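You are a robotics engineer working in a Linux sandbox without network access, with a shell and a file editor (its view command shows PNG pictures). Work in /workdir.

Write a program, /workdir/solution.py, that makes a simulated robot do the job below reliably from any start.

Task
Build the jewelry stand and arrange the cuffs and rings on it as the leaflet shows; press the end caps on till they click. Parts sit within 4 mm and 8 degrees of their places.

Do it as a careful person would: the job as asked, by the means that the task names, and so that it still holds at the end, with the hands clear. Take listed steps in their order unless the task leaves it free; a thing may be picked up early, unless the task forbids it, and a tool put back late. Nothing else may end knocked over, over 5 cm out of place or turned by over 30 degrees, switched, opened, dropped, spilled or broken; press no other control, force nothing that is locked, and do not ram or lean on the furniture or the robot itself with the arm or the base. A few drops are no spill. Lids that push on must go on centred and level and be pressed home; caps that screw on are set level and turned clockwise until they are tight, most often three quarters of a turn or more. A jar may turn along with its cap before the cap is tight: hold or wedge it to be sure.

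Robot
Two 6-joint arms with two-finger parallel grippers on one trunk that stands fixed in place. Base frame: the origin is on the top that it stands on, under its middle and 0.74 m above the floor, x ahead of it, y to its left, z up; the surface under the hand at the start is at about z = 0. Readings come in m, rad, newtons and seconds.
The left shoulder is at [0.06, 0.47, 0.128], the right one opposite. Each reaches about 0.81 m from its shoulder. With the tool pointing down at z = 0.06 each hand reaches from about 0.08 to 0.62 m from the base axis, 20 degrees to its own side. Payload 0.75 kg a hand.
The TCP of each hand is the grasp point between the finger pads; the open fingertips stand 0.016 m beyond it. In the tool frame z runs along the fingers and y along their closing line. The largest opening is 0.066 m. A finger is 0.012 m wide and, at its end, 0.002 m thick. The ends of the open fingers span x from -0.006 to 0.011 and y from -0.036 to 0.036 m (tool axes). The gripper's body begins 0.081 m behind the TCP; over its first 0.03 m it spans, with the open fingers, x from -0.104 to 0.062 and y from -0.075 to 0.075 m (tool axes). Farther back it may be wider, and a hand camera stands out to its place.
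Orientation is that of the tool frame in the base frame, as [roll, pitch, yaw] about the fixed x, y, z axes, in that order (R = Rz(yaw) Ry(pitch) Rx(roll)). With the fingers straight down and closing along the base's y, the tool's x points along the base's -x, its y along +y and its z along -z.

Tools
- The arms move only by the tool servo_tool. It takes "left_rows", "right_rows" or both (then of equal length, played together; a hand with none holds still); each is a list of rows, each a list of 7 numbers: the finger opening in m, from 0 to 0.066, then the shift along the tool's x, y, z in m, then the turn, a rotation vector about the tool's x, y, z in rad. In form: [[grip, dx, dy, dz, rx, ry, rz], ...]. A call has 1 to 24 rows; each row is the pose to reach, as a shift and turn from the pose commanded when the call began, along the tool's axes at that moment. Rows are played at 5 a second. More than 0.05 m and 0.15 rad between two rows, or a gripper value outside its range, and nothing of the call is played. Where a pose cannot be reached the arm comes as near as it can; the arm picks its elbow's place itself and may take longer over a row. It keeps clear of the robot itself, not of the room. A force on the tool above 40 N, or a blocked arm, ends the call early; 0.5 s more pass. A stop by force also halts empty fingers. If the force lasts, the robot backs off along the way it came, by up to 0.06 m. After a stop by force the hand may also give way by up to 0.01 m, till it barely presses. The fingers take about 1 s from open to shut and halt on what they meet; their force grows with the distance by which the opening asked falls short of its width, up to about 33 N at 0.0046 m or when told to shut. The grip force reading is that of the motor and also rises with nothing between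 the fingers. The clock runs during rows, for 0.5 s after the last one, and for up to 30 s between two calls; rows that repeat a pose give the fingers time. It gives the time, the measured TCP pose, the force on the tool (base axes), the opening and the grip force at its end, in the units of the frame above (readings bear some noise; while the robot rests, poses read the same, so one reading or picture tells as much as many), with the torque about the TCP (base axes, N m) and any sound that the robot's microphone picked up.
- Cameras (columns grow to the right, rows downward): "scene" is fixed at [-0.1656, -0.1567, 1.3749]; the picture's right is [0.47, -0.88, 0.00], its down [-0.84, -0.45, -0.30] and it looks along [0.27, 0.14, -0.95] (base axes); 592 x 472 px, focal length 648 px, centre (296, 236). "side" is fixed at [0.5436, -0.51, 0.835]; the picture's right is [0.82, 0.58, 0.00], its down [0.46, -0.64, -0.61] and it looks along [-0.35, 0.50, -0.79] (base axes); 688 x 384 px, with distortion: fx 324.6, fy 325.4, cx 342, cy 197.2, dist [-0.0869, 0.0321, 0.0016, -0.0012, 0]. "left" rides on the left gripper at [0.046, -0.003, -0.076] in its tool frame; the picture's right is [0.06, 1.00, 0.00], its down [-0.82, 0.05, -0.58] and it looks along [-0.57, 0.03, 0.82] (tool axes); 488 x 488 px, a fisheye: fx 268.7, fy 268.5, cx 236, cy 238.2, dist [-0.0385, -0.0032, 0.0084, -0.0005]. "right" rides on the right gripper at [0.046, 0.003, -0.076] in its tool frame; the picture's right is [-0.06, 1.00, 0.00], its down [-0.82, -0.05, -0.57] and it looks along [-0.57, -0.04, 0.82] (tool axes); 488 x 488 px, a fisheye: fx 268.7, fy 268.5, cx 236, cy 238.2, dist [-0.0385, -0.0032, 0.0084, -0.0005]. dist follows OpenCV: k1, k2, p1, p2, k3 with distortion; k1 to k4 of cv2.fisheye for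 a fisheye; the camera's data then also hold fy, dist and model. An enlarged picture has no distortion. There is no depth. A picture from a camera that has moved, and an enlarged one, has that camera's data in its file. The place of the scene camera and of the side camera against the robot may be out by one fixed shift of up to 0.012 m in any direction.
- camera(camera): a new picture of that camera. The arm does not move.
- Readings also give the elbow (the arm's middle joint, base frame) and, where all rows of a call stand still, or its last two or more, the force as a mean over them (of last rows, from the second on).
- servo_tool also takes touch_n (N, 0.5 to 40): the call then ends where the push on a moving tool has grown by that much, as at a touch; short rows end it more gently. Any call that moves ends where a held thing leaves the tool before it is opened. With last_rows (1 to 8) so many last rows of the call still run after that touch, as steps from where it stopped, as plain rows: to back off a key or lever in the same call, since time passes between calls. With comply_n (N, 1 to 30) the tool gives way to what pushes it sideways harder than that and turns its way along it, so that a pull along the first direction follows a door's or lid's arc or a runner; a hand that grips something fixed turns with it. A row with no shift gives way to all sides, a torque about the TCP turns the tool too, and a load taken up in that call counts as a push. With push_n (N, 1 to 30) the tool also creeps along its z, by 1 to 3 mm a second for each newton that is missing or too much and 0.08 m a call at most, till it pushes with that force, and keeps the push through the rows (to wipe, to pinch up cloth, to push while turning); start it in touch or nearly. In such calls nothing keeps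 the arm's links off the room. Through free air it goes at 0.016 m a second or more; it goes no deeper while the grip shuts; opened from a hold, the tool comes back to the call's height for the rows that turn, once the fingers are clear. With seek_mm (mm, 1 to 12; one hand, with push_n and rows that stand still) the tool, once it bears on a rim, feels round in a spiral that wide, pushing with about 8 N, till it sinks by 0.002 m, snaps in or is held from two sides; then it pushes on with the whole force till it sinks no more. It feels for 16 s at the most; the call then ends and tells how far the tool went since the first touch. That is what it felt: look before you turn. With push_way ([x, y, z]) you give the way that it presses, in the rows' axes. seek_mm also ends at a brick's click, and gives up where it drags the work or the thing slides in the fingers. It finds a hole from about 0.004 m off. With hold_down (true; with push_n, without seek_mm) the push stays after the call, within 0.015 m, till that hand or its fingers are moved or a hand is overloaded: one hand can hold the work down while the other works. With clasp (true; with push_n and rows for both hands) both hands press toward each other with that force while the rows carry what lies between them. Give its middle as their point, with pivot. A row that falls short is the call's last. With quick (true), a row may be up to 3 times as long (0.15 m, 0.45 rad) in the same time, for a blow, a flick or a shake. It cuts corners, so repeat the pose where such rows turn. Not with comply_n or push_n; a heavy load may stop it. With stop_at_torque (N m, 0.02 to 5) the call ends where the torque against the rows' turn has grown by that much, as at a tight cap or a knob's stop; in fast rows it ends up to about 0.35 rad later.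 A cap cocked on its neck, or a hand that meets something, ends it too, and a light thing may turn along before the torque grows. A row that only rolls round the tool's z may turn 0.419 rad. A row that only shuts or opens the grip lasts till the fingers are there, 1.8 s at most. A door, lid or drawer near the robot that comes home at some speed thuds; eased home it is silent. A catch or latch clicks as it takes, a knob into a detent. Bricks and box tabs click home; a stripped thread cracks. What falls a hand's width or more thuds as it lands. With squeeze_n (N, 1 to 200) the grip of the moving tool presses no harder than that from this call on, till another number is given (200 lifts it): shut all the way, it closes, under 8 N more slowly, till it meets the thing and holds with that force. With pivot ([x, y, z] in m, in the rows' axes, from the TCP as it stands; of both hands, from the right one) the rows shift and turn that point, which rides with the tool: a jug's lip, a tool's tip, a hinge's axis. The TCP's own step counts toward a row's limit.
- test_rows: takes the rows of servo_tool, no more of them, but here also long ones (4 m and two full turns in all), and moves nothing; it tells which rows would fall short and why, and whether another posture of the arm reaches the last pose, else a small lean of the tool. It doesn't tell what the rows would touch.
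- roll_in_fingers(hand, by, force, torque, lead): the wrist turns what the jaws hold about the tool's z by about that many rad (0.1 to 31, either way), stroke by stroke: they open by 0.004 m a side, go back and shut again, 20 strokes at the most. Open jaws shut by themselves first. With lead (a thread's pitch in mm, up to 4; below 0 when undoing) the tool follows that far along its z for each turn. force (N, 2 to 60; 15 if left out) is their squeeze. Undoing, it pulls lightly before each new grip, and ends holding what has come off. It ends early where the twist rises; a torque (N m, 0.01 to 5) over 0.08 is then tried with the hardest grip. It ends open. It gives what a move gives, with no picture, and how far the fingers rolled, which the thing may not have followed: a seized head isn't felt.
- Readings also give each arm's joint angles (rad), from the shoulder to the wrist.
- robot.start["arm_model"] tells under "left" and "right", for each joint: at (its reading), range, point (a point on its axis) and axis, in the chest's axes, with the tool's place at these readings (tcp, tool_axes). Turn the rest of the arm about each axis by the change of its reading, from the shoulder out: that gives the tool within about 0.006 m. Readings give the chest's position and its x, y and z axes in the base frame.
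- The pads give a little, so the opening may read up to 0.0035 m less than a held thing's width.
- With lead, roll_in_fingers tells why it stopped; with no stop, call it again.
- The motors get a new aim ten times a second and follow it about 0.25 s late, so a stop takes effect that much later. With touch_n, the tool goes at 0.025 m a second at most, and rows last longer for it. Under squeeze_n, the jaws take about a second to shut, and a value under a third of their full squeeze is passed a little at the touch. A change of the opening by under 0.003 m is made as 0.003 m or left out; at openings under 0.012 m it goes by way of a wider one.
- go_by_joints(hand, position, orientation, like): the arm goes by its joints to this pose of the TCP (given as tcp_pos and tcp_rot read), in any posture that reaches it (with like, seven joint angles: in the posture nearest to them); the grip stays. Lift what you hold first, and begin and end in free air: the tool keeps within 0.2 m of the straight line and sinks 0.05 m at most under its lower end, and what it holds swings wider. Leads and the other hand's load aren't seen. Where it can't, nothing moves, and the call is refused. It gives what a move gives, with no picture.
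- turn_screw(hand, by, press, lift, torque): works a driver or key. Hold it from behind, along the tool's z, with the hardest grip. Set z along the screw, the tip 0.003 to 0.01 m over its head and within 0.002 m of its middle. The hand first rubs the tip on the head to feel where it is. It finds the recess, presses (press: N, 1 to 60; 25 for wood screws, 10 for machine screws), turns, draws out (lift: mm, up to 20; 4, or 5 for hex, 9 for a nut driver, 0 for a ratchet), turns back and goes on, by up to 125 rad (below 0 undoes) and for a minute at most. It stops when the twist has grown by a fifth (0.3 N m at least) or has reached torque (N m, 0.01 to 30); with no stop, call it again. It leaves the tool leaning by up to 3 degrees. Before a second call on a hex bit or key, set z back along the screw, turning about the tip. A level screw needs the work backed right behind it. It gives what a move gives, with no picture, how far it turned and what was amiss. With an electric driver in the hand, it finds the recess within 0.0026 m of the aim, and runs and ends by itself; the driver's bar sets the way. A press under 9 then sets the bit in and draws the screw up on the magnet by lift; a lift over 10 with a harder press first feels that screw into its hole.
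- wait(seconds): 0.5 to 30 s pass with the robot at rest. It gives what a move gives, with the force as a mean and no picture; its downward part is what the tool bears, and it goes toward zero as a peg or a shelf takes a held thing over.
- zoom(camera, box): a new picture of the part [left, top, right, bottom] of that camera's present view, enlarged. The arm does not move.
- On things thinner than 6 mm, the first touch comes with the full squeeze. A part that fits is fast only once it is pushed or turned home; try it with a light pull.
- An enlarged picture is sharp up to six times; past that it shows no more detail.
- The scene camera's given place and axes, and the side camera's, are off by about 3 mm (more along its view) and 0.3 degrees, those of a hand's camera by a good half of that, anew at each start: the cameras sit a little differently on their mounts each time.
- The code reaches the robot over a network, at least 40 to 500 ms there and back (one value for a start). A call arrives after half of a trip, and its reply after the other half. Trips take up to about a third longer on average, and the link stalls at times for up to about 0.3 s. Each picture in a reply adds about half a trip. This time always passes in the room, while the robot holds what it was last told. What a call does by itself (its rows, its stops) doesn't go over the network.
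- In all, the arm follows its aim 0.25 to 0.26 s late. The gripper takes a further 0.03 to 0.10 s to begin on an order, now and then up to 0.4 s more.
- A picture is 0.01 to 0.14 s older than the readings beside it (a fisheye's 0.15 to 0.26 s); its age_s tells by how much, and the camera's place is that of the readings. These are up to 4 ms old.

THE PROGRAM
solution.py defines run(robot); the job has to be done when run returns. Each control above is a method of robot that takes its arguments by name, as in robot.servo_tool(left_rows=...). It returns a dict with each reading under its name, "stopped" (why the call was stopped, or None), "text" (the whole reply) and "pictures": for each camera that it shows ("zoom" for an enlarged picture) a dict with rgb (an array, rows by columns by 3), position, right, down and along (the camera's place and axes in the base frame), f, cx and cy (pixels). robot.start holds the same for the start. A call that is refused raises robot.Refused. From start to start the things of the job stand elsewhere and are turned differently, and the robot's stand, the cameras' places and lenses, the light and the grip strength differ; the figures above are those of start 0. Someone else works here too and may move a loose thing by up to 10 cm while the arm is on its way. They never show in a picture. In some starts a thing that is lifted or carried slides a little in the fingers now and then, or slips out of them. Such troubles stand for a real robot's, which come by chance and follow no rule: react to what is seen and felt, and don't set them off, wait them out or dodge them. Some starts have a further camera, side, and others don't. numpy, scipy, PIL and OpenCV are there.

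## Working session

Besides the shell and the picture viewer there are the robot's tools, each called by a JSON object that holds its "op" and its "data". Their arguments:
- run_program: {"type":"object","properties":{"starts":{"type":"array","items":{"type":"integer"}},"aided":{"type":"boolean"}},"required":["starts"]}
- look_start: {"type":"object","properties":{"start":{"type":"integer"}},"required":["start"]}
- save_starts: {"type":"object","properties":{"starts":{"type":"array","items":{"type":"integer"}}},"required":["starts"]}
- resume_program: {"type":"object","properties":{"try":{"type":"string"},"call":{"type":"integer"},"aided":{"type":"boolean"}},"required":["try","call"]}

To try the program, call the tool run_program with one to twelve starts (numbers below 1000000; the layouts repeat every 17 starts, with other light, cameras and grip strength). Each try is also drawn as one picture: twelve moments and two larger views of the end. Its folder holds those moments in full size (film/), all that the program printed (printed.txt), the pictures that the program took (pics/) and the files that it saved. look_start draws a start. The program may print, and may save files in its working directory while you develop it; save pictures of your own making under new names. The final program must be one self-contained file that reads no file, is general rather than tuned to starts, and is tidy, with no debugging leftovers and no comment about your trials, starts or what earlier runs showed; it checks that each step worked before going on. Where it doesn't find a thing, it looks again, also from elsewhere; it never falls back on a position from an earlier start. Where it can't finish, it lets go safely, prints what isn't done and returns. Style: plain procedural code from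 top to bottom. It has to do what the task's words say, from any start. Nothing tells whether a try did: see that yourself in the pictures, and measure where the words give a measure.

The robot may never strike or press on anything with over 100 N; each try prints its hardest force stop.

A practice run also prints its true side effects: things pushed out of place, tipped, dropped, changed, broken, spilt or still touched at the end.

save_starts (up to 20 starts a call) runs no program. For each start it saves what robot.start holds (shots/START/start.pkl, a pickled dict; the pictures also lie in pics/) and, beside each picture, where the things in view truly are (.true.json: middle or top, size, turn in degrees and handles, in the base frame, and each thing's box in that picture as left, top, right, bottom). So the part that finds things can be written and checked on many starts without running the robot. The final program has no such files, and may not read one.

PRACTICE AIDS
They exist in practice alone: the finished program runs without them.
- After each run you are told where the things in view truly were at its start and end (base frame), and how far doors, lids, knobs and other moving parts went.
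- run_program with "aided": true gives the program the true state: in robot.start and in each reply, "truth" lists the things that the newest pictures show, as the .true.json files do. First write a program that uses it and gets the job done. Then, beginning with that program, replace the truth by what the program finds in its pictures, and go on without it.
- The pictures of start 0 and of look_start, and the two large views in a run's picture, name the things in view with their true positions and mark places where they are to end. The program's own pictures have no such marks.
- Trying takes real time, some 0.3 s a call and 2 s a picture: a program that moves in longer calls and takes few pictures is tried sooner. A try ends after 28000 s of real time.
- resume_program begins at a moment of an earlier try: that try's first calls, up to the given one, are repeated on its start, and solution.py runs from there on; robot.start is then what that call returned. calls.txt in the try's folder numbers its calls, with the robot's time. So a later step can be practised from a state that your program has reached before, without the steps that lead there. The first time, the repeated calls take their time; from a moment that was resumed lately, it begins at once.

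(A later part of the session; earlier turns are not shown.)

```bash
cd /workdir; cat src/g_job.py | sed -n 1,330p
```

```text
# ---------------------------------------------------------------------------------------- the job

# By how much of its measured shift a part follows each of those that it goes onto (in x and y).
HEED = dict(bar=np.array([0.5, 0.5]), cap=np.array([0.5, 0.3]), cuff=np.array([0.25, 0.2]), ring=np.zeros(2))
# The parts that have room to stray in their seats, and how far their middles may be from their places.
LEEWAY = dict(cap=3.3 * MM, cuff=3.3 * MM, cone=2.3 * MM)
# A cuff is let go this far above the bar: a push on the bar would roll it, and the other cuffs with it.
CUFF_DROP = 3.5 * MM
# The left hand's views of the finished stand: the point in sight (mm), the heading and the dip of the
# line of sight (degrees), and how far ahead of the hand and aside the point is. The right hand's mirror them.
INSPECTION = [((STAND_X, 18, 72), -80, 58, 0.12, 0.05), ((STAND_X, 18, 72), -45, 25, 0.07, 0.1),
              ((STAND_X, -18, 72), -35, 22, 0.07, 0.1), ((-40, 50, 40), -50, 60, 0.16, 0.05)]
TRIES = 12


def measure(view, part, slack, blockers):
    """The best fit of a part near its noted pose; a fit that strays from it has to be clearly better.

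    That goes doubly for a ring: its mirroring wall may show no edges, and a tilted fit hides the wall.
    """
    T = part["pose"]
    results = [refit(view, part, T, slack, blockers)]
    if np.ptp(ground_height(apply(T, part["shape"]["points"] * 1.2))) > 0 and not part["seat"]:
        results += fits_lying(view, part, T, blockers)
    doubts = [0] + [0.03] * (len(results) - 1)
    if results[0]["weakest"] < 0.56:
        askew = refit(view, part, T, LOOSE, blockers)
        aside = moved(T, step_to(T, askew["pose"]) * [0, 0, 0, 0, 0, 1])
        aside[:3, 3] = onto_level(view, project(view, askew["pose"][:3, 3]), T[2, 3])
        results += [refit(view, part, aside, slack, blockers), askew]
        doubts += [0.06, 0.34 if part["kind"] == "ring" else 0.17]
    scores = np.subtract([result["support"] for result in results], doubts)
    best = results[scores.argmax()]
    return dict(best, found=scores.max() > 0.33 and best["weakest"] > 0.17)


def is_reversed(view, part, blockers, margin):
    """Whether a view shows the part with its ends the other way round."""
    results = [refit(view, part, T, LYING, blockers) for T in (part["pose"], part["pose"] @ pose(R=OVER))]
    gains = [(result["support"] - 0.35) * result["length"] * odds(part, result["pose"]) for result in results]
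    return gains[1] > margin * gains[0] > 0


def shows_ends(part, ray=Z):
    """Whether a view from above, or along some other ray, tells the part's one end from the other."""
    return "telling" in part and norm(unit(ray) @ part["pose"][:3, part["telling"]]) > 0.75


def sight(arm, part):
    """Measures a part that lies under the hand; forgets it if it isn't there."""
    view, blockers = look(arm, part), blockers_of(arm["cell"]["parts"], part)
    result = measure(view, part, LEVEL, blockers)
    if not result["found"]:
        rule_out(part)
        raise Setback(f"the {part['name']} isn't where it was")
    part["pose"] = nearest_alike(part, result["pose"], part["pose"])
    if shows_ends(part) and shows_ends(part, (part["pose"] - view["T"])[:3, 3]) and is_reversed(view, part, blockers, 1.12):
        part.update(pose=part["pose"] @ pose(R=OVER), seat=None)
        raise Setback(f"the {part['name']} lies the other way round")
    return view


def tell_ends(cell, part):
    """Looks from the side at a part whose ends look the same from above."""
    centre, axis = part["pose"][:3, 3], part["pose"][:3, part["telling"][0]]
    options = [(abs(unit((true_tool(arm, q) @ arm["mount"])[:3, 3] - centre) @ axis) - 0.1 * strain(q), arm, q)
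               for arm in cell["arms"] for q in vantages(arm, centre, 0.13)]
    if options:
        _, arm, q = max(options, key=lambda option: option[0])
        make_way(arm)
        arm["grip"] = WIDE_OPEN
        travel(arm, q)
        if is_reversed(sight(arm, part), part, blockers_of(cell["parts"], part), 1):
            part["pose"] = part["pose"] @ pose(R=OVER)


def follow(view, part, blockers):
    """Renews the pose of a part that stands level in its seat, if the view shows it well."""
    seated = nearest_alike(part, part["seat"]["pose"], part["pose"])
    guess = moved(seated, step_to(seated, part["pose"]) * [0.5, 0.5, 0, 0, part["kind"] == "cuff", 0.5])
    result = refit(view, part, guess, LEVEL, blockers)
    if result["weakest"] > 0.4 and result["length"] > 2 * part["shape"]["radius"]:
        part["pose"] = result["pose"]


def check_colour(cell, view, part):
    """Where a close view shows that a cuff or ring was taken for another one, the two swap their records."""
    def misfit(seen, named):
        return 0 if seen["tint"] is None else norm(seen["tint"] - TINTS[named["colour"]]) ** 2

    part["tint"] = tint_of(view, part, blockers_of(cell["parts"], part))
    others = [part] + [other for other in cell["parts"] if other["kind"] == part["kind"] and not other["seat"]]
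    other = min(others, key=lambda other: misfit(part, other) + misfit(other, part) - misfit(other, other))
    if other is not part and part["tint"] is not None:
        for key in ("pose", "tint", "ruled out"):
            part[key], other[key] = other[key], part[key]
        raise Setback(f"what was taken for the {part['name']} is the {other['name']}")


def take(move):
    """Comes down on a part and grips it."""
    arm, part = move["arm"], move["part"]
    grasp = inv(part["pose"]) @ move["take"]
    height = clearing_height(part, part["pose"], move["take"])
    make_way(arm)
    arm["grip"] = min(move["width"] + MARGIN, WIDE_OPEN)
    travel(arm, joints_for(arm, raised(move["take"], height + HOVER)))
    for tolerance in (1.2 * MM, 0.8 * MM):
        view = sight(arm, part)
        T = part["pose"] @ grasp
        if gaps(arm, joints_for(arm, T), T, arm["opening"], obstacles_of(arm["cell"], part)).min() < -MM:
            raise Setback(f"as the {part['name']} lies, there is no room for the fingers")
        align(arm, raised(T, height), TIPS, tolerance, 2 * MM)
    if part["kind"] in ("cuff", "ring") and not part["seat"]:
        check_colour(arm["cell"], view, part)
    glide(arm, raised(T, 3 * MM))
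    align(arm, T, TIPS, 0.9 * MM, 0.6 * MM)
    offset = step_to(np.eye(4), inv(true_tool(arm)) @ T)
    part["in hand"] = moved(np.eye(4), offset * [1, 0, 1, 0, 1, 0]) @ inv(grasp)
    set_grip(arm, 0)
    forget(part)
    if not -5 * MM < arm["opening"] - move["width"] < 3 * MM:
        raise Setback(f"the fingers missed the {part['name']}")
    arm["held"] = part


def sight_in_hand(arm, view, target):
    """Measures how the part sits in the fingers, and checks that it can go into its seat like that."""
    part, turn, results = arm["held"], np.kron(np.eye(2), view["tool"][:3, :3]), []
    size = min(part["shape"]["radius"], 60 * MM)
    slide = min(0.25 * size / MM, 6)
    squared, slid = spread((0.7, 0.05, 0.7), (0.05, 1, 0.05)), spread((slide, 0.05, slide), (0.05, 12, 0.05))
    for slack, drop, doubt in ((squared, 0, 0), (slid, 0, 0.06), (slid, 0.27, 0.08), (slid, 0.5, 0.09),
                               (spread((3, 1, 3), 6), 0, 0.15)):
        result = fit(view, part["shape"], raised(view["tool"] @ part["in hand"], -drop * size),
                     turn @ carried(slack, part["in hand"][:3, 3] - TIPS) @ turn.T, blockers_of(arm["cell"]["parts"]))
        results.append(dict(result, score=(result["support"] + result["weakest"]) / 2 - doubt))
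    best = max(results, key=lambda result: result["score"])
    if best["support"] > 0.35:
        part["in hand"] = inv(view["tool"]) @ best["pose"]
    elif target["seat"]:
        raise Setback(f"the {part['name']} isn't seen in the hand")
    if best is not results[0] and target["seat"] and not np.isfinite(move_as_held(arm, [target])["cost"]):
        raise Setback(f"the {part['name']} has slid too far in the fingers")


def aim(arm, target, near, view):
    """Measures what the held part goes onto; gives the tool's pose that puts the one on the other."""
    part, parts, goal = arm["held"], arm["cell"]["parts"], target["pose"].copy()
    for seat in target["parents"]:
        parent = seat["part"]
        follow(view, parent, [*blockers_of(parts, parent), (part["shape"], view["tool"] @ part["in hand"])])
        shift = nearest_alike(parent, parent["pose"], seat["pose"]) @ inv(seat["pose"])
        point = np.r_[seat["pose"][:2, 3], goal[2, 3]]
        goal[:2, 3] += HEED[part["kind"]] * (apply(shift, point) - point)[:2]
    return nearest_alike(part, goal, near @ part["in hand"]) @ inv(part["in hand"])


def lower(arm, T, entry, floor=-3 * MM):
    """Lowers the tool in small steps till it is held up, or is at a height of floor; gives its height over T."""
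    wanted = height = true_tool(arm)[2, 3] - T[2, 3]
    while wanted > floor:
        step = 2.5 * MM if wanted > entry - 5 * MM else np.clip(wanted - floor - 4 * MM, 2.5 * MM, 12 * MM)
        wanted, before = wanted - step, height
        glide(arm, raised(T, wanted), learn=wanted > entry + MM or floor > 0)
        height = true_tool(arm)[2, 3] - T[2, 3]
        if height > wanted + (5.5 if floor > 0 else 3.5) * MM and before - height < 0.5 * step:
            break
    return height


def centre_on(arm, target, T, height):
    """Holds the part this far off what it rests on, and brings it right over its place; gives the new T."""
    glide(arm, raised(T, height), learn=False)
    T = aim(arm, target, T, look(arm))
    align(arm, raised(T, height), arm["held"]["in hand"][:3, 3], 0.7 * MM, 1.2 * MM)
    return T


def set_in(arm, target, T):
    """Lowers the held part into its place; where it lands on a rim, lifts it and tries a little aside.

    Cuffs and rings stop just short of their places, so that they don't push what they go onto.
    """
    part, entry = arm["held"], target["entry"]
    hangs = part["kind"] in ("cuff", "ring") and target["seat"]
    foot = np.r_[target["pose"][:2, 3], apply(target["pose"], part["shape"]["points"])[:, 2].min()]
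    inward = unit((arm["shoulder"] - T)[:3, 3] * [1, 1, 0]) * 0.4 * MM * (entry < 20 * MM)
    for attempt in range(14):
        if attempt % 3 == 0:
            view = look(arm)
            sight_in_hand(arm, view, target)
            T = aim(arm, target, T, view)
            align(arm, raised(T, entry + 5 * MM), apply(inv(T), foot), 1.2 * MM, 1.5 * MM)
            T = aim(arm, target, T, look(arm))
        aside = pose(inward + rot(2, 2.4 * attempt) @ Y * 0.7 * MM * np.sqrt(max(attempt - 1, 0)))
        align(arm, raised(aside @ T, entry + 3.5 * MM), apply(inv(T), foot), 0.6 * MM, 1.5 * MM)
        height = lower(arm, aside @ T, entry, 5.5 * MM if hangs else -3 * MM)
        slack = 10 * MM if hangs else max(0.45 * entry * (entry < 20 * MM), 4 * MM)
        if height < slack or arm["clicked"] or attempt and not entry:
            break
        glide(arm, raised(T, entry + 6 * MM + HOVER * (attempt % 3 == 2)), learn=False)
    else:
        raise Setback(f"the {part['name']} doesn't go in")
    if part["kind"] in ("bar", "cuff") and target["seat"]:
        centre_on(arm, target, T, CUFF_DROP if hangs else height + 2 * MM)


def let_go(arm):
    """Opens the fingers a little and lifts them clear of the part."""
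    part, tool = arm["held"], true_tool(arm)
    part.update({"pose": tool @ part["in hand"], "ruled out": []})
    arm["held"] = None
    set_grip(arm, arm["opening"] + MARGIN + MM)
    glide(arm, raised(tool, clearing_height(part, part["pose"], tool) + HOVER / 2), learn=False)


def sits_in(part, seat, across, turn=7 * DEG):
    """Whether a part is at the height of a seat, and is no farther aside and no more turned than this."""
    miss = step_to(nearest_alike(part, part["pose"], seat["pose"]), seat["pose"])
    return (norm(miss[:2]) < across and abs(miss[2]) < 4.5 * MM
            and norm(miss[3:]) < max(turn, 3 * MM / part["shape"]["radius"]))


def leave(arm, target):
    """Lets go of the held part at its target and checks how it sits."""
    part = arm["held"]
    if target["seat"]:
        part["seat"], target["part"] = target, part
        target["clicked"] = arm["clicked"] and part["kind"] == "cap"
    let_go(arm)
    if target["seat"] and target["clicked"]:
        return
    part["pose"][2, 3] = target["pose"][2, 3]
    view = sight(arm, part)
    if not sits_in(part, target, 6 * MM):
        part["seat"] = None
    for other in arm["cell"]["parts"]:
        if other["seat"] and other is not part:
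            follow(view, other, blockers_of(arm["cell"]["parts"], other))


def put(move):
    """Carries the held part to its target, sets it in and leaves it there."""
    arm, target = move["arm"], move["target"]
    travel(arm, joints_for(arm, raised(move["put"], target["entry"] + 4 * MM + HOVER)))
    arm["clicked"] = False
    try:
        set_in(arm, target, move["put"])
    except Setback:
        if not arm["clicked"]:
            raise
    leave(arm, target)


def carry(move):
    """Takes a part, lifts it and puts it at its target."""
    arm, part = move["arm"], move["part"]
    height = clearing_height(part, part["pose"], move["take"]) + HOVER
    take(move)
    glide(arm, raised(true_tool(arm), height), learn=False)
    put(move)


def straighten(cell, part, seat):
    """Takes a cuff that hangs on the bar, and shifts and rolls it into its place without lifting it off."""
    roll = step_to(nearest_alike(part, seat["pose"], part["pose"]), part["pose"])[4]
    lean = np.clip(roll / 2, -19 * DEG, 19 * DEG)
    moves = [best_move(arm, part, grasp_costs(arm, part, rolled(part["pose"], lean - roll), 0),
                       dict(pose=rolled(seat["pose"], -lean), entry=0)) for arm in cell["arms"]]
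    move = min(moves, key=lambda move: move["cost"])
    if not np.isfinite(move["cost"]):
        raise Setback(f"no way to straighten the {part['name']}")
    against = np.clip((seat["pose"] - part["pose"])[0, 3], -MM, MM) * X
    target = dict(seat, pose=pose(against) @ rolled(seat["pose"], roll - 2 * lean))
    take(move)
    T = true_tool(move["arm"])
    for height in (9 * MM, CUFF_DROP):
        T = centre_on(move["arm"], target, T, height)
    leave(move["arm"], seat)


def stand_straight(cell, seat):
    """Pinches a leaning cone above its rings, with one finger on the side that it leans to."""
    cone = seat["part"]
    x, y = (cone["pose"] - seat["pose"])[:2, 3]
    top = dict(pose=raised(seat["pose"], 8 * MM) @ pose(R=rot(2, np.arctan2(-x, y))), entry=0)
    cone["pose"] = seat["pose"].copy()
    two_sided = dict(cone, same=HALF_TURN)
    moves = [best_move(arm, two_sided, grasp_costs(arm, two_sided, top["pose"], 0), top) for arm in cell["arms"]]
    move = min(moves, key=lambda move: move["cost"])
    if not np.isfinite(move["cost"]):
        raise Setback("no way to straighten the cone")
    arm, T, opening = move["arm"], move["take"], move["width"] + 2 * MARGIN
    make_way(arm)
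    arm["grip"] = opening
    travel(arm, joints_for(arm, raised(T, 2.5 * HOVER)))
    for height in (HOVER, 0):
        look(arm, cone)
        align(arm, raised(T, height), TIPS, 0.7 * MM, 1.5 * MM)
    set_grip(arm, 0)
    set_grip(arm, opening)
    glide(arm, raised(T, 2.5 * HOVER), learn=False)


def push_till_click(arm):
    """Pushes straight down with the fingertips, harder and harder, and then eases off."""
    start, correction = arm["q"], np.zeros(6)
    axes, points, tool = chain(start + arm["errors"][6:12])
    give = dot(axes, np.cross(apply(tool, TIP_CORNER) - points, -Z)) / STIFFNESS
    arm["clicked"] = False
    for push in np.arange(4, 44, 2.5):
        play(arm, [at_rest(arm, start) + give * push + correction] * 2)
        correction = correction + 0.7 * (start - arm["q"]) * [1, 0.3, 0.3, 1, 1, 1]
        if arm["clicked"] or arm["force"] > 32:
            break
    play(arm, np.linspace(arm["command"], at_rest(arm, arm["q"]) + 3 * give, 5)[1:])


def press_home(cell, seat):
    """Presses a cap home with the shut fingertips on its middle, and leaves its upright standing straight."""
    cap, top, tilts, options = seat["part"], Z * 7 * MM, np.arange(10, 50, 5) * DEG, []
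    for arm in cell["arms"]:
        R = rot(2, np.arctan2(*(cap["pose"] - arm["shoulder"])[1::-1, 3])) @ rot(1, -tilts) @ DOWN
        T = pose(apply(cap["pose"], top) - R @ TIP_CORNER, R)
        costs = strain(joints_for(arm, raised(T, HOVER))) + (tilts / (30 * DEG)) ** 2
        options.append((costs.min(), arm, T[costs.argmin()]))
    _, arm, T = min(options, key=lambda option: option[0])
```

```bash
cd /workdir; cat src/g_job.py | sed -n 330,600p
```

```text
    _, arm, T = min(options, key=lambda option: option[0])
    make_way(arm)
    arm["grip"] = 0.0
    travel(arm, joints_for(arm, raised(T, HOVER)))
    for height, tolerance in ((8 * MM, 1.2 * MM), (4 * MM, 0.7 * MM)):
        follow(look(arm, cap), cap, blockers_of(cell["parts"], cap))
        T[:3, 3] += apply(cap["pose"], top) - apply(T, TIP_CORNER)
        align(arm, raised(T, height), TIP_CORNER, tolerance, 1.5 * MM)
    lower(arm, T, 0)
    if not seat["clicked"]:
        try:
            push_till_click(arm)
        finally:
            seat["clicked"] = arm["clicked"]
    T[:2, 3] += seat["pose"][:2, 3] - apply(cap["pose"], top)[:2]
    T[2, 3] = true_tool(arm)[2, 3] - 2.5 * MM
    goal = T.copy()
    for _ in range(5):
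        glide(arm, goal, learn=False)
        miss = (apply(T, TIP_CORNER) - apply(true_tool(arm), TIP_CORNER))[:2]
        if norm(miss) < 0.8 * MM:
            break
        goal[:2, 3] += 0.6 * miss
    cap["pose"][:2, 3] = seat["pose"][:2, 3] - miss
    glide(arm, raised(T, 5 * MM), learn=False)
    arm["grip"] = 40 * MM
    glide(arm, raised(T, HOVER), learn=False)
    result = measure(look(arm, cap), cap, SEATED, blockers_of(cell["parts"], cap))
    if result["found"]:
        cap["pose"] = result["pose"]
    if not seat["clicked"] and not (result["found"] and sits_in(cap, seat, 6 * MM)):
        cap["seat"] = None


def is_filled(seat):
    return seat["part"] is not None and seat["part"]["seat"] is seat


def is_done(seat):
    """Parts that have room to stray are measured; the others are held by their seats."""
    if not is_filled(seat):
        return False
    kind = seat["part"]["kind"]
    return kind not in LEEWAY or sits_in(seat["part"], seat, LEEWAY[kind]) and (kind != "cap" or seat["clicked"])


def loose_parts(cell, name):
    return [part for part in cell["parts"] if part["name"] == name and part["pose"] is not None and not part["seat"]]


def find(cell, name):
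    """The loose parts of a name; looks for them, from more and more places, if none is known."""
    if not cell["surveyed"] or not loose_parts(cell, name):
        survey(cell)
    if not loose_parts(cell, name):
        hunt(cell, lambda: loose_parts(cell, name))
    if not loose_parts(cell, name):
        for part in cell["parts"]:
            part["ruled out"] = part["ruled out"][1:]
        raise Setback(f"no {name} is in sight")
    return loose_parts(cell, name)


def work_on(cell, seat):
    """Makes one move toward getting a step of the leaflet done."""
    if is_filled(seat) and seat["part"]["kind"] == "cap":
        return press_home(cell, seat)
    if is_filled(seat) and seat["part"]["kind"] == "cone":
        return stand_straight(cell, seat)
    parts = [seat["part"]] if is_filled(seat) else find(cell, seat["name"])
    for part in parts:
        if not part["seat"] and sits_in(part, seat, 3 * MM):
            part["seat"], seat["part"] = seat, part
            return
        if part["kind"] == "cuff" and sits_in(part, seat, 18 * MM, 60 * DEG):
            return straighten(cell, part, seat)
        if "telling" in part and not shows_ends(part):
            tell_ends(cell, part)
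    move = plan(cell, parts, seat)
    if not move:
        for part in loose_parts(cell, seat["name"]):
            rule_out(part)
        raise Setback(f"no way to take the {seat['name']}")
    carry(move)


def inspection_views(cell):
    """Views of the stand from both sides, and close-ups of the cuffs."""
    views, close_ups = [], []
    for arm in cell["arms"]:
        make_way(arm)
        mirror = [1, np.sign(SHOULDERS[arm["hand"]][1, 3]), 1]
        for point, heading, dip, ahead, aside in INSPECTION:
            ray = rot(2, heading * DEG) @ rot(1, dip * DEG) @ X
            view = look_along(arm, np.multiply(point, mirror) * MM, ray * mirror, ahead, aside)
            if view and view["located"]:
                views.append(view)
                if point[0] == STAND_X:
                    close_ups.append(close_up(arm, view, np.multiply(point, mirror) * MM))
        park(arm)
    return views, close_ups


def measure_roll(cell, part, close_ups):
    """Finds how far a cuff has rolled round the bar."""
    blockers, trials = blockers_of(cell["parts"], part), []
    level = pose(part["pose"][:3, 3], nearest_alike(part, part["seat"]["pose"], part["pose"])[:3, :3])
    for coarse in np.array([-36, 0, 36]) * DEG:
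        fits = [(view, refit(view, part, rolled(level, coarse), HANGING, blockers)["pose"]) for view in close_ups]
        for fine in np.arange(-18, 19, 2) * DEG:
            evidence = sum(edge_evidence(view, part["shape"], rolled(T, fine), blockers) for view, T in fits)
            trials.append((evidence - 0.2 * abs(coarse + fine) / DEG, coarse + fine))
    part["pose"] = rolled(part["pose"], max(trials)[1] - step_to(level, part["pose"])[4])


def inspect(cell):
    """Looks at the stand and renews the poses of its parts; forgets those that are gone."""
    parts, (views, close_ups) = cell["parts"], inspection_views(cell)
    for seat in [seat for seat in cell["seats"][::-1] if is_filled(seat)]:
        part = seat["part"]
        results = [measure(view, part, SEATED, blockers_of(parts, part)) for view in views]
        found = [result for result in results if result["found"]]
        fixed = seat["clicked"] or any(is_filled(other) and other["part"]["pose"][2, 3] > part["pose"][2, 3]
                                       and (any(parent is seat for parent in other["parents"])
                                            or norm((other["pose"] - seat["pose"])[:2, 3]) < MM)
                                       for other in cell["seats"])
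        if found:
            part["pose"] = max(found, key=lambda result: result["gain"])["pose"]
            if not fixed and not sits_in(part, seat, 6 * MM, dict(cuff=60, cone=15).get(part["kind"], 7) * DEG):
                part["seat"] = None
        elif not fixed and any(result["length"] > 2 * part["shape"]["radius"] for result in results):
            forget(part)
        if part["kind"] == "cuff" and part["seat"]:
            measure_roll(cell, part, close_ups)


def recover(arm):
    """Gets a hand clear of the work, and sets down what it holds on a free spot."""
    note(arm, arm["robot"].wait(seconds=1.5))
    if arm["held"] and arm["opening"] < 5 * MM:
        for part in arm["cell"]["parts"]:
            part["fallen"] |= part["name"] == arm["held"]["name"]
        arm["held"] = None
    if not arm["held"]:
        set_grip(arm, max(arm["grip"], arm["opening"] + MARGIN, 20 * MM))
    path = np.array([lifted(arm["q"], height) for height in true_tool(arm)[2, 3] + np.arange(1, 8) * 8 * MM])
    path = path[gaps(arm, path, true_tool(arm, path), arm["opening"], WALLS).min(1) > 0]
    if len(path) and true_tool(arm)[2, 3] < 0.18:
        drive(arm, path, learn=False)
    if arm["held"]:
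        move = move_as_held(arm, resting_places(arm["cell"], arm["held"]))
        if not np.isfinite(move["cost"]):
            raise Setback(f"no place to put the {arm['held']['name']} down")
        put(move)


def let_down(arm):
    """The last resort for a held part: lowers it, over a free spot if it can, till it is held up, and lets go."""
    part = arm["held"]
    for spot in free_spots(arm["cell"], part):
        q = joints_for(arm, pose(spot + 0.12 * Z, rot(2, np.arctan2(*(spot - arm["shoulder"][:3, 3])[1::-1])) @ DOWN))
        if np.isfinite(strain(q)) and succeeds(arm["cell"], travel, arm, q):
            break
    tool = true_tool(arm)
    lower(arm, raised(tool, -apply(tool @ part["in hand"], part["shape"]["points"])[:, 2].min()), 0)
    let_go(arm)
    forget(part)


def succeeds(cell, action, *arguments):
    """Tells whether an action went through; a picture or pose that can't be worked with is a setback too."""
    try:
        action(*arguments)
    except (Setback, cell["robot"].Refused, ValueError, cv2.error) as setback:
        print("Setback:", setback)
        cell["surveyed"] = False
        return False
    return True


def attempt(cell, action, *arguments):
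    """Does a piece of work and tells whether it went through; if not, gets the hands empty and clear."""
    if succeeds(cell, action, *arguments):
        return True
    for arm in cell["arms"]:
        arm["troubles"].append(true_tool(arm))
        if not any(succeeds(cell, recover, arm) for _ in range(3)) and arm["held"]:
            succeeds(cell, let_down, arm)
    return False


def set_up(robot):
    """The record of the cell: arms, parts and seats."""
    cell = dict(robot=robot, arms=[], parts=[], seats=[], surveyed=False)
    for hand in SHOULDERS:
        arm = {"robot": robot, "cell": cell, "hand": hand, "grip": WIDE_OPEN, "held": None, "troubles": [],
               "sag": np.zeros(6), "band": np.ones(6), "adrift": True,
               "errors": np.zeros(24), "doubt": ERRORS, "last look": np.zeros(6)}
        note(arm, robot.start)
        arm["command"] = arm["q"]
        cell["arms"].append(arm)
    place_robot(cell, np.eye(4))
    for name, T, entry, parents in STEPS:
        cell["seats"].append(dict(name=name, pose=T, entry=entry * MM, seat=True, part=None, clicked=False, tries=0,
                                  parents=[cell["seats"][k] for k in parents]))
    grasps = {name: grasps_of(kind) for name, kind in KINDS.items()}
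    for name in PARTS:
        colour, kind = name.split()
        pockets = KINDS[kind].get("pockets", []) + [seat["pose"] for seat in cell["seats"] if seat["name"] == name]
        cell["parts"].append({**KINDS[kind], "name": name, "kind": kind, "colour": colour, "grasps": grasps[kind],
                              "pockets": pockets, "pose": None, "seat": None, "tint": None, "ruled out": [],
                              "fallen": False})
    return cell


def get_bearings(cell):
    """Finds the plate and the parts, and learns where the hands truly are."""
    for arm in cell["arms"]:
        go_by_joints(arm, at_rest(arm, parking(arm)))
    locate_plate(cell)
    survey(cell)
    for arm in cell["arms"]:
        calibrate(arm)
    hunt(cell, lambda: all(part["pose"] is not None for part in cell["parts"]))


def build(cell):
    """Goes through the leaflet's steps in their order, then inspects the stand and mends what is amiss."""
    for _ in range(4):
        for seat in cell["seats"]:
            for arm in cell["arms"]:
                arm["troubles"] = []
            while not is_done(seat) and seat["tries"] < TRIES:
                seat["tries"] += 1
                attempt(cell, work_on, cell, seat)
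            if not is_filled(seat):
                return
        if attempt(cell, inspect, cell) and all(is_done(seat) for seat in cell["seats"]):
            return


def run(robot):
    cell = set_up(robot)
    if any(attempt(cell, get_bearings, cell) for _ in range(3)):
        build(cell)
    for arm in cell["arms"]:
        attempt(cell, park, arm)
    undone = [seat["name"] for seat in cell["seats"] if not is_done(seat)]
    print("Not done: " + ", ".join(undone) if undone else "Done: both caps clicked, and all parts are in their places.")
```

```bash
cd /workdir; cat src/f_look.py src/d_arm.py
```

```text
# ---------------------------------------------------------------------------------------- looking

def keep_to_work_area(cell, view):
    """Leaves out what a view shows beyond the free part of the table, and the arms."""
    pixels = np.indices(view["free"][::8, ::8].shape).transpose(1, 2, 0)[..., ::-1] * 8 + 4
    places = onto_level(view, pixels, 15 * MM)
    x, y, _ = np.moveaxis(apply(inv(cell["base"]), places), -1, 0)
    inside = (x > -0.06) & (places[..., 0] < 0.23) & (np.abs(y) < 0.58) & (np.hypot(x, y) > 0.05)
    inside &= np.hypot(x - 0.06, np.abs(y) - 0.47) > 0.125
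    inside &= unhidden(places.reshape(-1, 3), view["T"][:3, 3], SCREENS[-1:]).reshape(inside.shape)
    rows, columns = view["free"].shape
    view["free"] &= np.kron(inside, np.ones((8, 8), bool))[:rows, :columns]
    if view["fisheye"] is None:
        for arm in cell["arms"]:
            cover(view, view["free"], links(arm, arm["q"]))
            cover(view, view["free"], apply(true_tool(arm), np.r_[BODY, FINGER]))


def place_robot(cell, base):
    """Notes where the robot stands, and with that all the obstacles that stay where they are."""
    cell["base"] = base
    for arm in cell["arms"]:
        arm["shoulder"] = base @ SHOULDERS[arm["hand"]]
    cell["fixed"] = [solid(0, 0, -100, (900, 900, 100)), *GROUND, (LEAFLET, np.array([12, 215, 175]) * MM), *WALLS]
    cell["fixed"] += [(base @ T, size) for T, size in TRUNK]


def locate_plate(cell):
    """Finds the plate in the scene camera's picture; that gives the places of camera and robot."""
    picture = cell["robot"].camera(camera="scene")["pictures"]["scene"]
    view = make_view(picture, camera_pose(picture))
    maps, points = edge_maps(np.sqrt(view["rgb"] + 10)), FIXTURE["points"][::3]
    trials = []
    for yaw in (0, -4, 4, -8, 8):
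        shifts = lattice((230, 470, 81), (-150, 150, 101), (0, 0, 1))
        T = at(350, 0, 0, yaw)
        bins, _ = edge_bins(view, apply(T, points), FIXTURE["along"][::3] @ T[:3, :3].T)
        pixels = project(view, points @ T[:3, :3].T + shifts[:, None])
        scores = sum(sample(maps[k], pixels[:, bins == k]).sum(1) for k in np.unique(bins))
        trials.append(fit(view, FIXTURE, pose(shifts[scores.argmax()], T[:3, :3]), spread((5, 5, 9), (0.4, 0.4, 2))))
    best = max(trials, key=lambda trial: trial["support"])
    if best["support"] < 0.3:
        raise Setback("the plate isn't in sight")
    T = best["pose"]
    cell["scene"] = inv(T) @ view["T"]
    place_robot(cell, inv(pose(T[:3, 3] * [1, 1, 0], rot(2, np.arctan2(T[1, 0], T[0, 0])))))


def scene_view(cell):
    """A sharp view of the work area from the scene camera."""
    robot = cell["robot"]
    whole = robot.camera(camera="scene")["pictures"]["scene"]
    view = make_view(whole, cell["scene"])
    keep_to_work_area(cell, view)
    box = np.array(cv2.boundingRect(view["free"]), float)
    size = np.array(view["free"].shape[::-1]) * 0.75 * MM / pixel_size(view, np.zeros(3))
    counts = np.ceil((box[2:] - size) / (0.92 * size)).astype(int) + 1
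    zooms = []
    for left in np.linspace(box[0], box[0] + box[2] - size[0], counts[0]):
        for top in np.linspace(box[1], box[1] + box[3] - size[1], counts[1]):
            if view["free"][int(top):int(top + size[1]), int(left):int(left + size[0])].mean() > 0.03:
                corners = [left, top, left + size[0], top + size[1]]
                zooms.append(robot.zoom(camera="scene", box=[float(c) for c in corners])["pictures"]["zoom"])
    view = stitch(whole, zooms, cell["scene"])
    result = fit(view, FIXTURE, np.eye(4), spread((1.5, 1.5, 4), 0.3), blockers_of(cell["parts"]))
    if result["support"] > 0.3:
        cell["scene"] = view["T"] = inv(result["pose"]) @ view["T"]
    keep_to_work_area(cell, view)
    return view


def forget(part):
    part.update(pose=None, seat=None, tint=None)


def rule_out(part):
    """Forgets a part's pose, and notes that a find at this place came to nothing."""
    part["ruled out"].append(part["pose"][:3, 3])
    forget(part)


def survey(cell, least=0.27):
    """Parks the arms, checks each loose part in the scene camera's picture, and looks for the others."""
    for arm in cell["arms"]:
        park(arm)
    view, parts = scene_view(cell), cell["parts"]
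    for part in [part for part in parts if part["pose"] is not None and not part["seat"]]:
        result = refit(view, part, part["pose"], LYING, blockers_of(parts, part))
        if result["support"] + result["weakest"] < 0.7 and result["length"] > 2 * part["shape"]["radius"]:
            forget(part)
    search(view, parts, least)
    cell["surveyed"] = True


def finger_edges(opening):
    return lines([[(x, side * (y + opening / 2 / MM), z) for x, y, z in path]
                  for path in FINGER_EDGES for side in (1, -1)], 2)


def hand_picture(arm):
    note(arm, arm["robot"].wait(seconds=0.5))
    return arm["robot"].camera(camera=arm["hand"])["pictures"][arm["hand"]]


def cover_hand(view, tool, opening):
    """Leaves out what the fingers and the gripper's body hide from the hand's camera."""
    for near, far in zip(FINGER_SLICES[:-1], FINGER_SLICES[1:]):
        for side in (1, -1):
            cover(view, view["free"], apply(tool, (np.r_[near, far] + Y * opening / 2) * [1, side, 1]), 5)
    for y in range(-75, 75, 10):
        cover(view, view["free"], apply(tool, lattice((-22, 24, 2), (y, y + 10, 2), (-81, -69, 2))), 5)


def calibrate_mount(arm):
    """Finds the camera's true place on the hand from the fingers in its picture."""
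    covariance = spread(1.7, 0.25)
    for opening in (WIDE_OPEN, 40 * MM, 18 * MM):
        set_grip(arm, opening)
        picture = hand_picture(arm)
        arm.setdefault("mount", inv(SHOULDERS[arm["hand"]] @ chain(arm["q"])[2]) @ camera_pose(picture))
        result = fit(make_view(picture, arm["mount"]), finger_edges(arm["opening"]), np.eye(4), covariance)
        if result["support"] > 0.5:
            arm["mount"], covariance = inv(result["pose"]) @ arm["mount"], result["covariance"] + spread(0.3, 0.03)
    arm["grip"] = WIDE_OPEN


def landmarks(view, centre, parts, blockers):
    """The visible edges of the fixture and of some parts, as one shape with its origin at centre."""
    eye = view["T"][:3, 3]
    edges = [outline(FIXTURE, np.eye(4), eye, blockers)]
    edges += [outline(part["shape"], part["pose"], eye, [other for other in blockers if other[1] is not part["pose"]])
              for part in parts if in_view(view, part["pose"][None, :3, 3])[0]]
    points, along, _ = (np.concatenate(column) for column in zip(*edges))
    near = norm(points - eye, axis=1) < 0.45
    return dict(points=points[near] - centre, along=along[near])


def look(arm, but=None):
    """Takes a picture with the hand's camera, and learns from the landmarks in it where the hand truly is."""
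    held, parts, picture = arm["held"], arm["cell"]["parts"], hand_picture(arm)
    keep = np.r_[np.ones(18), np.full(6, np.exp(-norm(arm["q"] - arm["last look"]) / 0.5))]
    errors = arm["errors"] * keep
    doubt = arm["doubt"] * np.outer(keep, keep) + ERRORS * (1 - keep ** 2) + 0.03 * ERRORS * (keep < 1)
    tool = true_tool(arm, errors=errors)
    H = np.array([step_to(tool, T) for T in true_tool(arm, errors=errors + 1e-5 * np.eye(24))]).T / 1e-5
    view = make_view(picture, tool @ arm["mount"])
    cover_hand(view, tool, arm["opening"])
    blockers = blockers_of(parts) + ([(held["shape"], tool @ held["in hand"])] if held else [])
    marks = landmarks(view, tool[:3, 3], [p for p in parts if p["pose"] is not None and p is not but], blockers)
    prior = H @ doubt @ H.T
    tries = 4 if np.trace(prior[3:, 3:]) > DEG ** 2 else 1
    result = max((fit(view, marks, pose(tool[:3, 3]), prior) for _ in range(tries)), key=lambda r: r["support"])
    view["located"] = result["support"] > 0.4 and result["length"] > 0.1
    if view["located"]:
        seen = pose(tool[:3, 3]) @ inv(result["pose"]) @ tool
        gain = doubt @ H.T @ inv(prior)
        errors = errors + gain @ step_to(tool, seen)
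        errors[18:] += step_to(true_tool(arm, errors=errors), seen)
        doubt = doubt - gain @ (prior - result["covariance"]) @ gain.T
        tool = seen
    arm.update({"errors": errors, "doubt": (doubt + doubt.T) / 2, "last look": arm["q"]})
    return dict(view, T=tool @ arm["mount"], tool=tool, doubt=carried(H @ doubt @ H.T, -tool[:3, 3]))


def look_along(arm, point, ray, ahead, aside):
    """Looks at a point with a line of sight as near to a ray as the arm allows; None if it can't."""
    postures = vantages(arm, point, ahead, aside)
    if not len(postures):
        return None
    rays = unit(point - (true_tool(arm, postures) @ arm["mount"])[:, :3, 3])
    arm["grip"] = WIDE_OPEN
    travel(arm, postures[(rays @ ray - 0.02 * strain(postures)).argmax()])
    return look(arm)


def close_up(arm, view, point):
    """An enlarged part, round a point, of the view that the hand's camera has now."""
    middle = np.clip(project(view, point), 80, np.array(view["free"].shape[::-1]) - 80)
    reply = arm["robot"].zoom(camera=arm["hand"], box=np.r_[middle - 80, middle + 80].tolist())
    near = dict(make_view(reply["pictures"]["zoom"], view["T"]), doubt=view["doubt"])
    slopes = (np.indices(near["free"].shape).transpose(1, 2, 0)[..., ::-1] - near["centre"]) / near["f"]
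    points = apply(view["T"], np.dstack([slopes, np.ones(near["free"].shape)]))
    near["free"] &= in_view(view, points)
    return near


def calibrate(arm):
    """Looks at the plate from several sides, and at the arm's own side of the table."""
    calibrate_mount(arm)
    side = np.sign(SHOULDERS[arm["hand"]][1, 3])
    located = 0
    for x, y, share in ((-40, 60, 0.5), (-20, 20, 0.1), (-60, 0, 0.9), (-130, 260, 0.5), (-40, 100, 0.3), (0, 60, 0.7)):
        postures = vantages(arm, np.array([x, side * y, 20]) * MM, 0.19)
        if len(postures) and located < 4:
            travel(arm, postures[int(share * len(postures))])
            located += look(arm)["located"]
    park(arm)
    if located < 2:
        raise Setback(f"the {arm['hand']} hand's camera doesn't find the plate")


def hunt(cell, is_found):
    """Looks for missing parts with the hands' cameras, then less strictly from above, till is_found() says so."""
    for arm in cell["arms"]:
        side = np.sign(SHOULDERS[arm["hand"]][1, 3])
        for x, y in ((430, 330), (400, 140), (260, 300), (250, 80), (100, 220), (300, 480)):
            postures = vantages(arm, apply(cell["base"], np.array([x, side * y, 10]) * MM), 0.18)
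            if len(postures) and not is_found():
                arm["grip"] = WIDE_OPEN
                travel(arm, postures[strain(postures).argmin()])
                view = look(arm)
                keep_to_work_area(cell, view)
                search(view, cell["parts"], 0.33)
        park(arm)
    for least in (0.21, 0.15):
        if not is_found():
            survey(cell, least)


# --------------------------------------------------------------------------------------- the arms

class Setback(Exception):
    """A step went wrong in a way that calls for a new look and a new try."""


SHOULDERS = dict(left=at(60, 470, 128), right=at(60, -470, 128))
TRUNK = [solid(0, 0, 15, (50, 15)), solid(-40, 0, 300, (28, 300), rot(1, -8 * DEG)),
         solid(60, 470, 90, (60, 90)), solid(60, -470, 90, (60, 90))]
# The room round its own foot that an arm refuses to enter, in the shoulder's frame.
FOOT = solid(0, 0, -128, (124, 92))
READING_SIGNS = dict(left=np.array([-1, 1, 1, -1, 1, -1]), right=np.ones(6))
UPPER_ARM, FOREARM, HAND = np.array([0.05955, 0, 0.3]), 0.3, 0.1997
LOWEST, HIGHEST = np.array([-3.0, -1.7, 0.42, -3.0, 0.14, -3.0]), np.array([3.0, 1.19, 3.05, 3.0, 2.17, 3.0])
WIDE_OPEN = 66 * MM

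# How a joint trails its command: by a sag and, against its way, by a band of friction. Both are
# given at no load (rad) and for each N m. STILL is the least change that a reading shows for sure.
SAG = np.array([(0, -2.5, 0, 0, 2, 0), (0, -2.1, -3.2, -8, -8, 0)]) * 1e-3
BAND = np.array([(5.5, 4, 9, 2, 4, 5), (0, 1.1, 0, 0, 0, 0)]) * 1e-3
STILL = np.array([0.7, 0.7, 0.9, 2, 1.5, 3]) * 1e-3
STIFFNESS = np.array([43, 265, 227, 10, 37, 10])

# What parts the true tool from the one that is read: the shoulder's pose, the joints' zeros, their
# give under load, and a rest that holds only near one posture.
USUAL_LOAD = np.array([0, 6, 3.5, 0, 0, 0])
REST = spread(0.9, 0.2)
ERRORS = np.diag(np.r_[np.array([9, 9, 3, 5, 5, 8, 15, 15, 40, 45, 45, 45, 0.1, 2, 15, 20, 20, 10]) ** 2 * 1e-6,
                       np.diag(REST)])

# The hand in the tool's frame: the finger on the +y side when shut, and the body.
FINGER_SLICES = [lattice((back, front, 3 + (z < -5)), (inner, outer, 2), (z, z, 1))
                 for z, back, front, inner, outer in (
                     (15.35, -1.5, 8.2, 0, 2.3), (11, -3, 9, 0.4, 4.3), (5, -5.1, 10.2, 1, 7.2),
                     (-3, -7.9, 11.8, 1.8, 10.9), (-13, -11.4, 13.7, 2.8, 15.6), (-25, -15.5, 16.1, 4, 21.3),
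                     (-40, -20.2, 19.6, 5.5, 26.2), (-60, -25, 26, 7.5, 27), (-75, -21, 21, 7.5, 30))]
FINGER = np.concatenate(FINGER_SLICES[:-1])
FINGER_EDGES = [[(-2.2, 0.2, 13.45), (-19.8, 5.1, -35.3)], [(-0.1, 0, 15.35), (6.7, 0, 15.35)],
                [(8.5, 2.9, 13.85), (14.35, 15.15, -14.85)]]
BODY = np.r_[lattice((-22, 22, 3), (-75, 75, 9), (-111, -78, 2)), lattice((35, 62, 2), (-14, 14, 3), (-100, -66, 2)),
             lattice((-104, -45, 4), (-24, 24, 3), (-150, -81, 3)), lattice((-32, 32, 2), (-35, 35, 3), (-200, -130, 3))]
BALL = np.r_[np.eye(3), -np.eye(3)]
TIPS, TIP_CORNER = np.array([(3.3, 0, 15.35), (7.4, 0, 15.35)]) * MM


def chain(q):
    """The joints' axes, a point on each, and the tool's pose, in the shoulder's frame."""
    R, axes = np.eye(3), []
    for joint, axis in enumerate((2, 1, 1, 2, 1, 2)):
        R = R @ rot(axis, q[..., joint])
        axes.append(R[..., axis])
        if joint == 1:
            elbow = R @ UPPER_ARM
    wrist = elbow + FOREARM * axes[3]
    points = np.stack([0 * elbow, 0 * elbow, elbow, wrist, wrist, wrist], -2)
    return np.stack(axes, -2), points, pose(wrist + HAND * axes[5], R)


def arm_angles(outward, upward):
    """Shoulder and elbow angles that put the wrist at this place; NaN where it is out of reach."""
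    length, offset = norm(UPPER_ARM), np.arctan2(UPPER_ARM[0], UPPER_ARM[2])
    cosine = (outward ** 2 + upward ** 2 - length ** 2 - FOREARM ** 2) / (2 * length * FOREARM)
    bend = np.arccos(np.where(np.abs(cosine) < 1, cosine, np.nan))
    lean = np.arctan2(outward, upward) - np.arctan2(FOREARM * np.sin(bend), length + FOREARM * np.cos(bend))
    return lean - offset, bend + offset


def inverse(T):
    """Joint angles for a tool pose in the shoulder's frame."""
    wrist = T[..., :3, 3] - HAND * T[..., :3, 2]
    waist = np.arctan2(wrist[..., 1], wrist[..., 0])
    shoulder, elbow = arm_angles(np.hypot(wrist[..., 0], wrist[..., 1]), wrist[..., 2])
    R = np.swapaxes(rot(2, waist) @ rot(1, shoulder + elbow), -1, -2) @ T[..., :3, :3]
    return np.stack([waist, shoulder, elbow, np.arctan2(R[..., 1, 2], R[..., 0, 2]),
                     np.arccos(np.clip(R[..., 2, 2], -1, 1)), np.arctan2(R[..., 2, 1], -R[..., 2, 0])], -1)


def loads(q):
    """The torques of the arm's own weight."""
    axes, points, T = chain(q)
    elbow, wrist = points[..., 2, :], points[..., 3, :]
    masses = (0.8, elbow / 2, 2), (0.7, (elbow + wrist) / 2, 3), (0.8, wrist + T[..., :3, :3] @ [-0.01, 0, 0.08], 6)
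    return sum(dot(axes, np.cross(centre[..., None, :] - points, -9.81 * mass * Z)) * (np.arange(6) < joints)
               for mass, centre, joints in masses)


def true_tool(arm, q=None, errors=None):
    """Where the tool truly is at a reading of the joints."""
    q, e = arm["q"] if q is None else q, arm["errors"] if errors is None else errors
    q = q + e[..., 6:12] + e[..., 12:18] * (loads(q) - USUAL_LOAD)
    return moved(moved(arm["shoulder"], e[..., :6]) @ chain(q)[2], e[..., 18:])


def joints_for(arm, T):
    """The reading of the joints at which the tool truly is at T."""
    e = arm["errors"]
    q = inverse(inv(moved(arm["shoulder"], e[:6])) @ moved(T, -e[18:])) - e[6:12]
    return q - e[12:18] * (loads(q) - USUAL_LOAD)


def fingers(opening):
    finger = FINGER + Y * opening / 2
    return finger, finger * [1, -1, 1]


def links(arm, q):
    """Points round the top of the upper arm and the forearm."""
    q = q + arm["errors"][6:12]
    points = chain(q)[1]
    line = points[..., 2:3, :] + np.linspace(0, 1, 5)[:, None] * (points[..., 3:4, :] - points[..., 2:3, :])
    corner = rot(2, q[..., 0]) @ rot(1, q[..., 1]) @ (UPPER_ARM * Z)
    around = np.concatenate([corner[..., None, :], line], -2)[..., None, :] + 42 * MM * BALL
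    return apply(moved(arm["shoulder"], arm["errors"][:6]), around.reshape(q.shape[:-1] + (6 * len(BALL), 3)))


def note(arm, reply):
    """Keeps the readings of a reply."""
    hand = arm["hand"]
    T = pose(reply[hand + "_tcp_pos"], Rotation.from_euler("xyz", reply[hand + "_tcp_rot"]).as_matrix())
    arm.update(q=inverse(inv(SHOULDERS[hand]) @ T), opening=reply[hand + "_opening"],
               force=norm(reply[hand + "_contact_force"]))
    arm["clicked"] = arm.get("clicked") or any(sound in reply["text"] for sound in ("snap", "click"))
    return reply


def go_by_joints(arm, q):
    """Moves freely to a command of the joints; after it, the commanded pose is known for sure."""
    T = SHOULDERS[arm["hand"]] @ chain(q)[2]
    note(arm, arm["robot"].go_by_joints(hand=arm["hand"], position=T[:3, 3].tolist(),
                                        orientation=Rotation.from_matrix(T[:3, :3]).as_euler("xyz").tolist(),
                                        like=np.insert(q * READING_SIGNS[arm["hand"]], 2, 0).tolist()))
    arm.update(command=q, adrift=False)


def in_rows(corners, shift, turn):
    """Joint angles along a path of corners, so close that the tool keeps to these steps."""
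    rows = []
    for a, b in zip(corners[:-1], corners[1:]):
        T = chain(np.linspace(a, b, 5))[2]
        turns = Rotation.from_matrix(T[1:, :3, :3] @ np.swapaxes(T[:-1, :3, :3], 1, 2)).magnitude()
        count = 4 * max(norm(np.diff(T[:, :3, 3], axis=0), axis=1).max() / shift, turns.max() / turn)
        rows += list(np.linspace(a, b, int(count) + 2)[1:])
    return np.array(rows)


def play(arm, commands):
    """Sends joint commands as rows."""
    commands = in_rows([arm["command"], *commands], 46 * MM, 0.14)
    for batch in np.array_split(commands, 1 + (len(commands) - 1) // 24):
        steps = inv(chain(arm["command"])[2]) @ chain(batch)[2]
        rows = np.c_[np.full(len(batch), arm["grip"]), steps[:, :3, 3], Rotation.from_matrix(steps[:, :3, :3]).as_rotvec()]
        reply = note(arm, arm["robot"].servo_tool(**{arm["hand"] + "_rows": rows.tolist()}))
        arm["command"] = batch[-1]
        if reply["stopped"]:
            arm.update(command=arm["q"], adrift=True)
            raise Setback(f"the {arm['hand']} arm was stopped: {reply['stopped']}")


def set_grip(arm, opening):
    arm["grip"] = float(np.clip(opening, 0, WIDE_OPEN))
    play(arm, [arm["command"]] * 2)


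def at_rest(arm, q):
    """The command that holds the joints at q, in the middle of their bands of friction."""
    return q + SAG[0] + SAG[1] * loads(q) + arm["sag"]


def friction(arm, q):
    return (BAND[0] + BAND[1] * np.abs(loads(q))) * arm["band"]


def drive(arm, path, learn=True):
    """Runs through readings of the joints, one a row, and leads each joint by its sag and friction."""
    if not ((path > LOWEST - 0.03) & (path < HIGHEST + 0.03)).all():
        raise Setback("a pose is out of reach")
    ways = np.clip((path - np.r_[[arm["q"]] * 3, path][:-3]) / STILL, -1, 1)
    leading = at_rest(arm, path) + ways * friction(arm, path)
    play(arm, [*leading, leading[-1], at_rest(arm, path[-1])])
    miss = path[-1] - arm["q"]
    if learn and np.abs(miss).max() > 0.03:
        arm["adrift"] = True
    elif learn:
        arm["sag"] = arm["sag"] + 0.35 * miss
        arm["band"] = np.clip(arm["band"] + 0.2 * miss * ways[-1] / friction(arm, path[-1]), 0.4, 2.5)


def glide(arm, T, learn=True):
    """Moves the tool in a straight line, and eases off at the end."""
    now = true_tool(arm)
    step = step_to(now, T)
    count = int(max(norm(step[:3]) / (6 * MM), norm(step[3:]) / 0.05)) + 1
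    path = joints_for(arm, moved(now, np.sin(np.linspace(0, np.pi / 2, count + 1))[1:, None] * step))
    drive(arm, arm["q"] + (path - arm["q"] + np.pi) % (2 * np.pi) - np.pi, learn)


def align(arm, T, focus, across, upward):
    """Brings the tool to T, till a point that rides with it is within these distances of its place."""
    for count in range(7):
        miss = apply(true_tool(arm), focus) - apply(T, focus)
        if norm(miss[:2]) < across and abs(miss[2]) < upward and norm(step_to(true_tool(arm), T)[3:]) < DEG:
            break
        glide(arm, T)
        short = norm(step_to(true_tool(arm), T)[:3])
        if arm["force"] > 13 and short > 3 * MM:
            raise Setback(f"the {arm['hand']} hand has met something")
        if count > 2 and short > 12 * MM:
            raise Setback(f"the {arm['hand']} hand doesn't get to its place")
```

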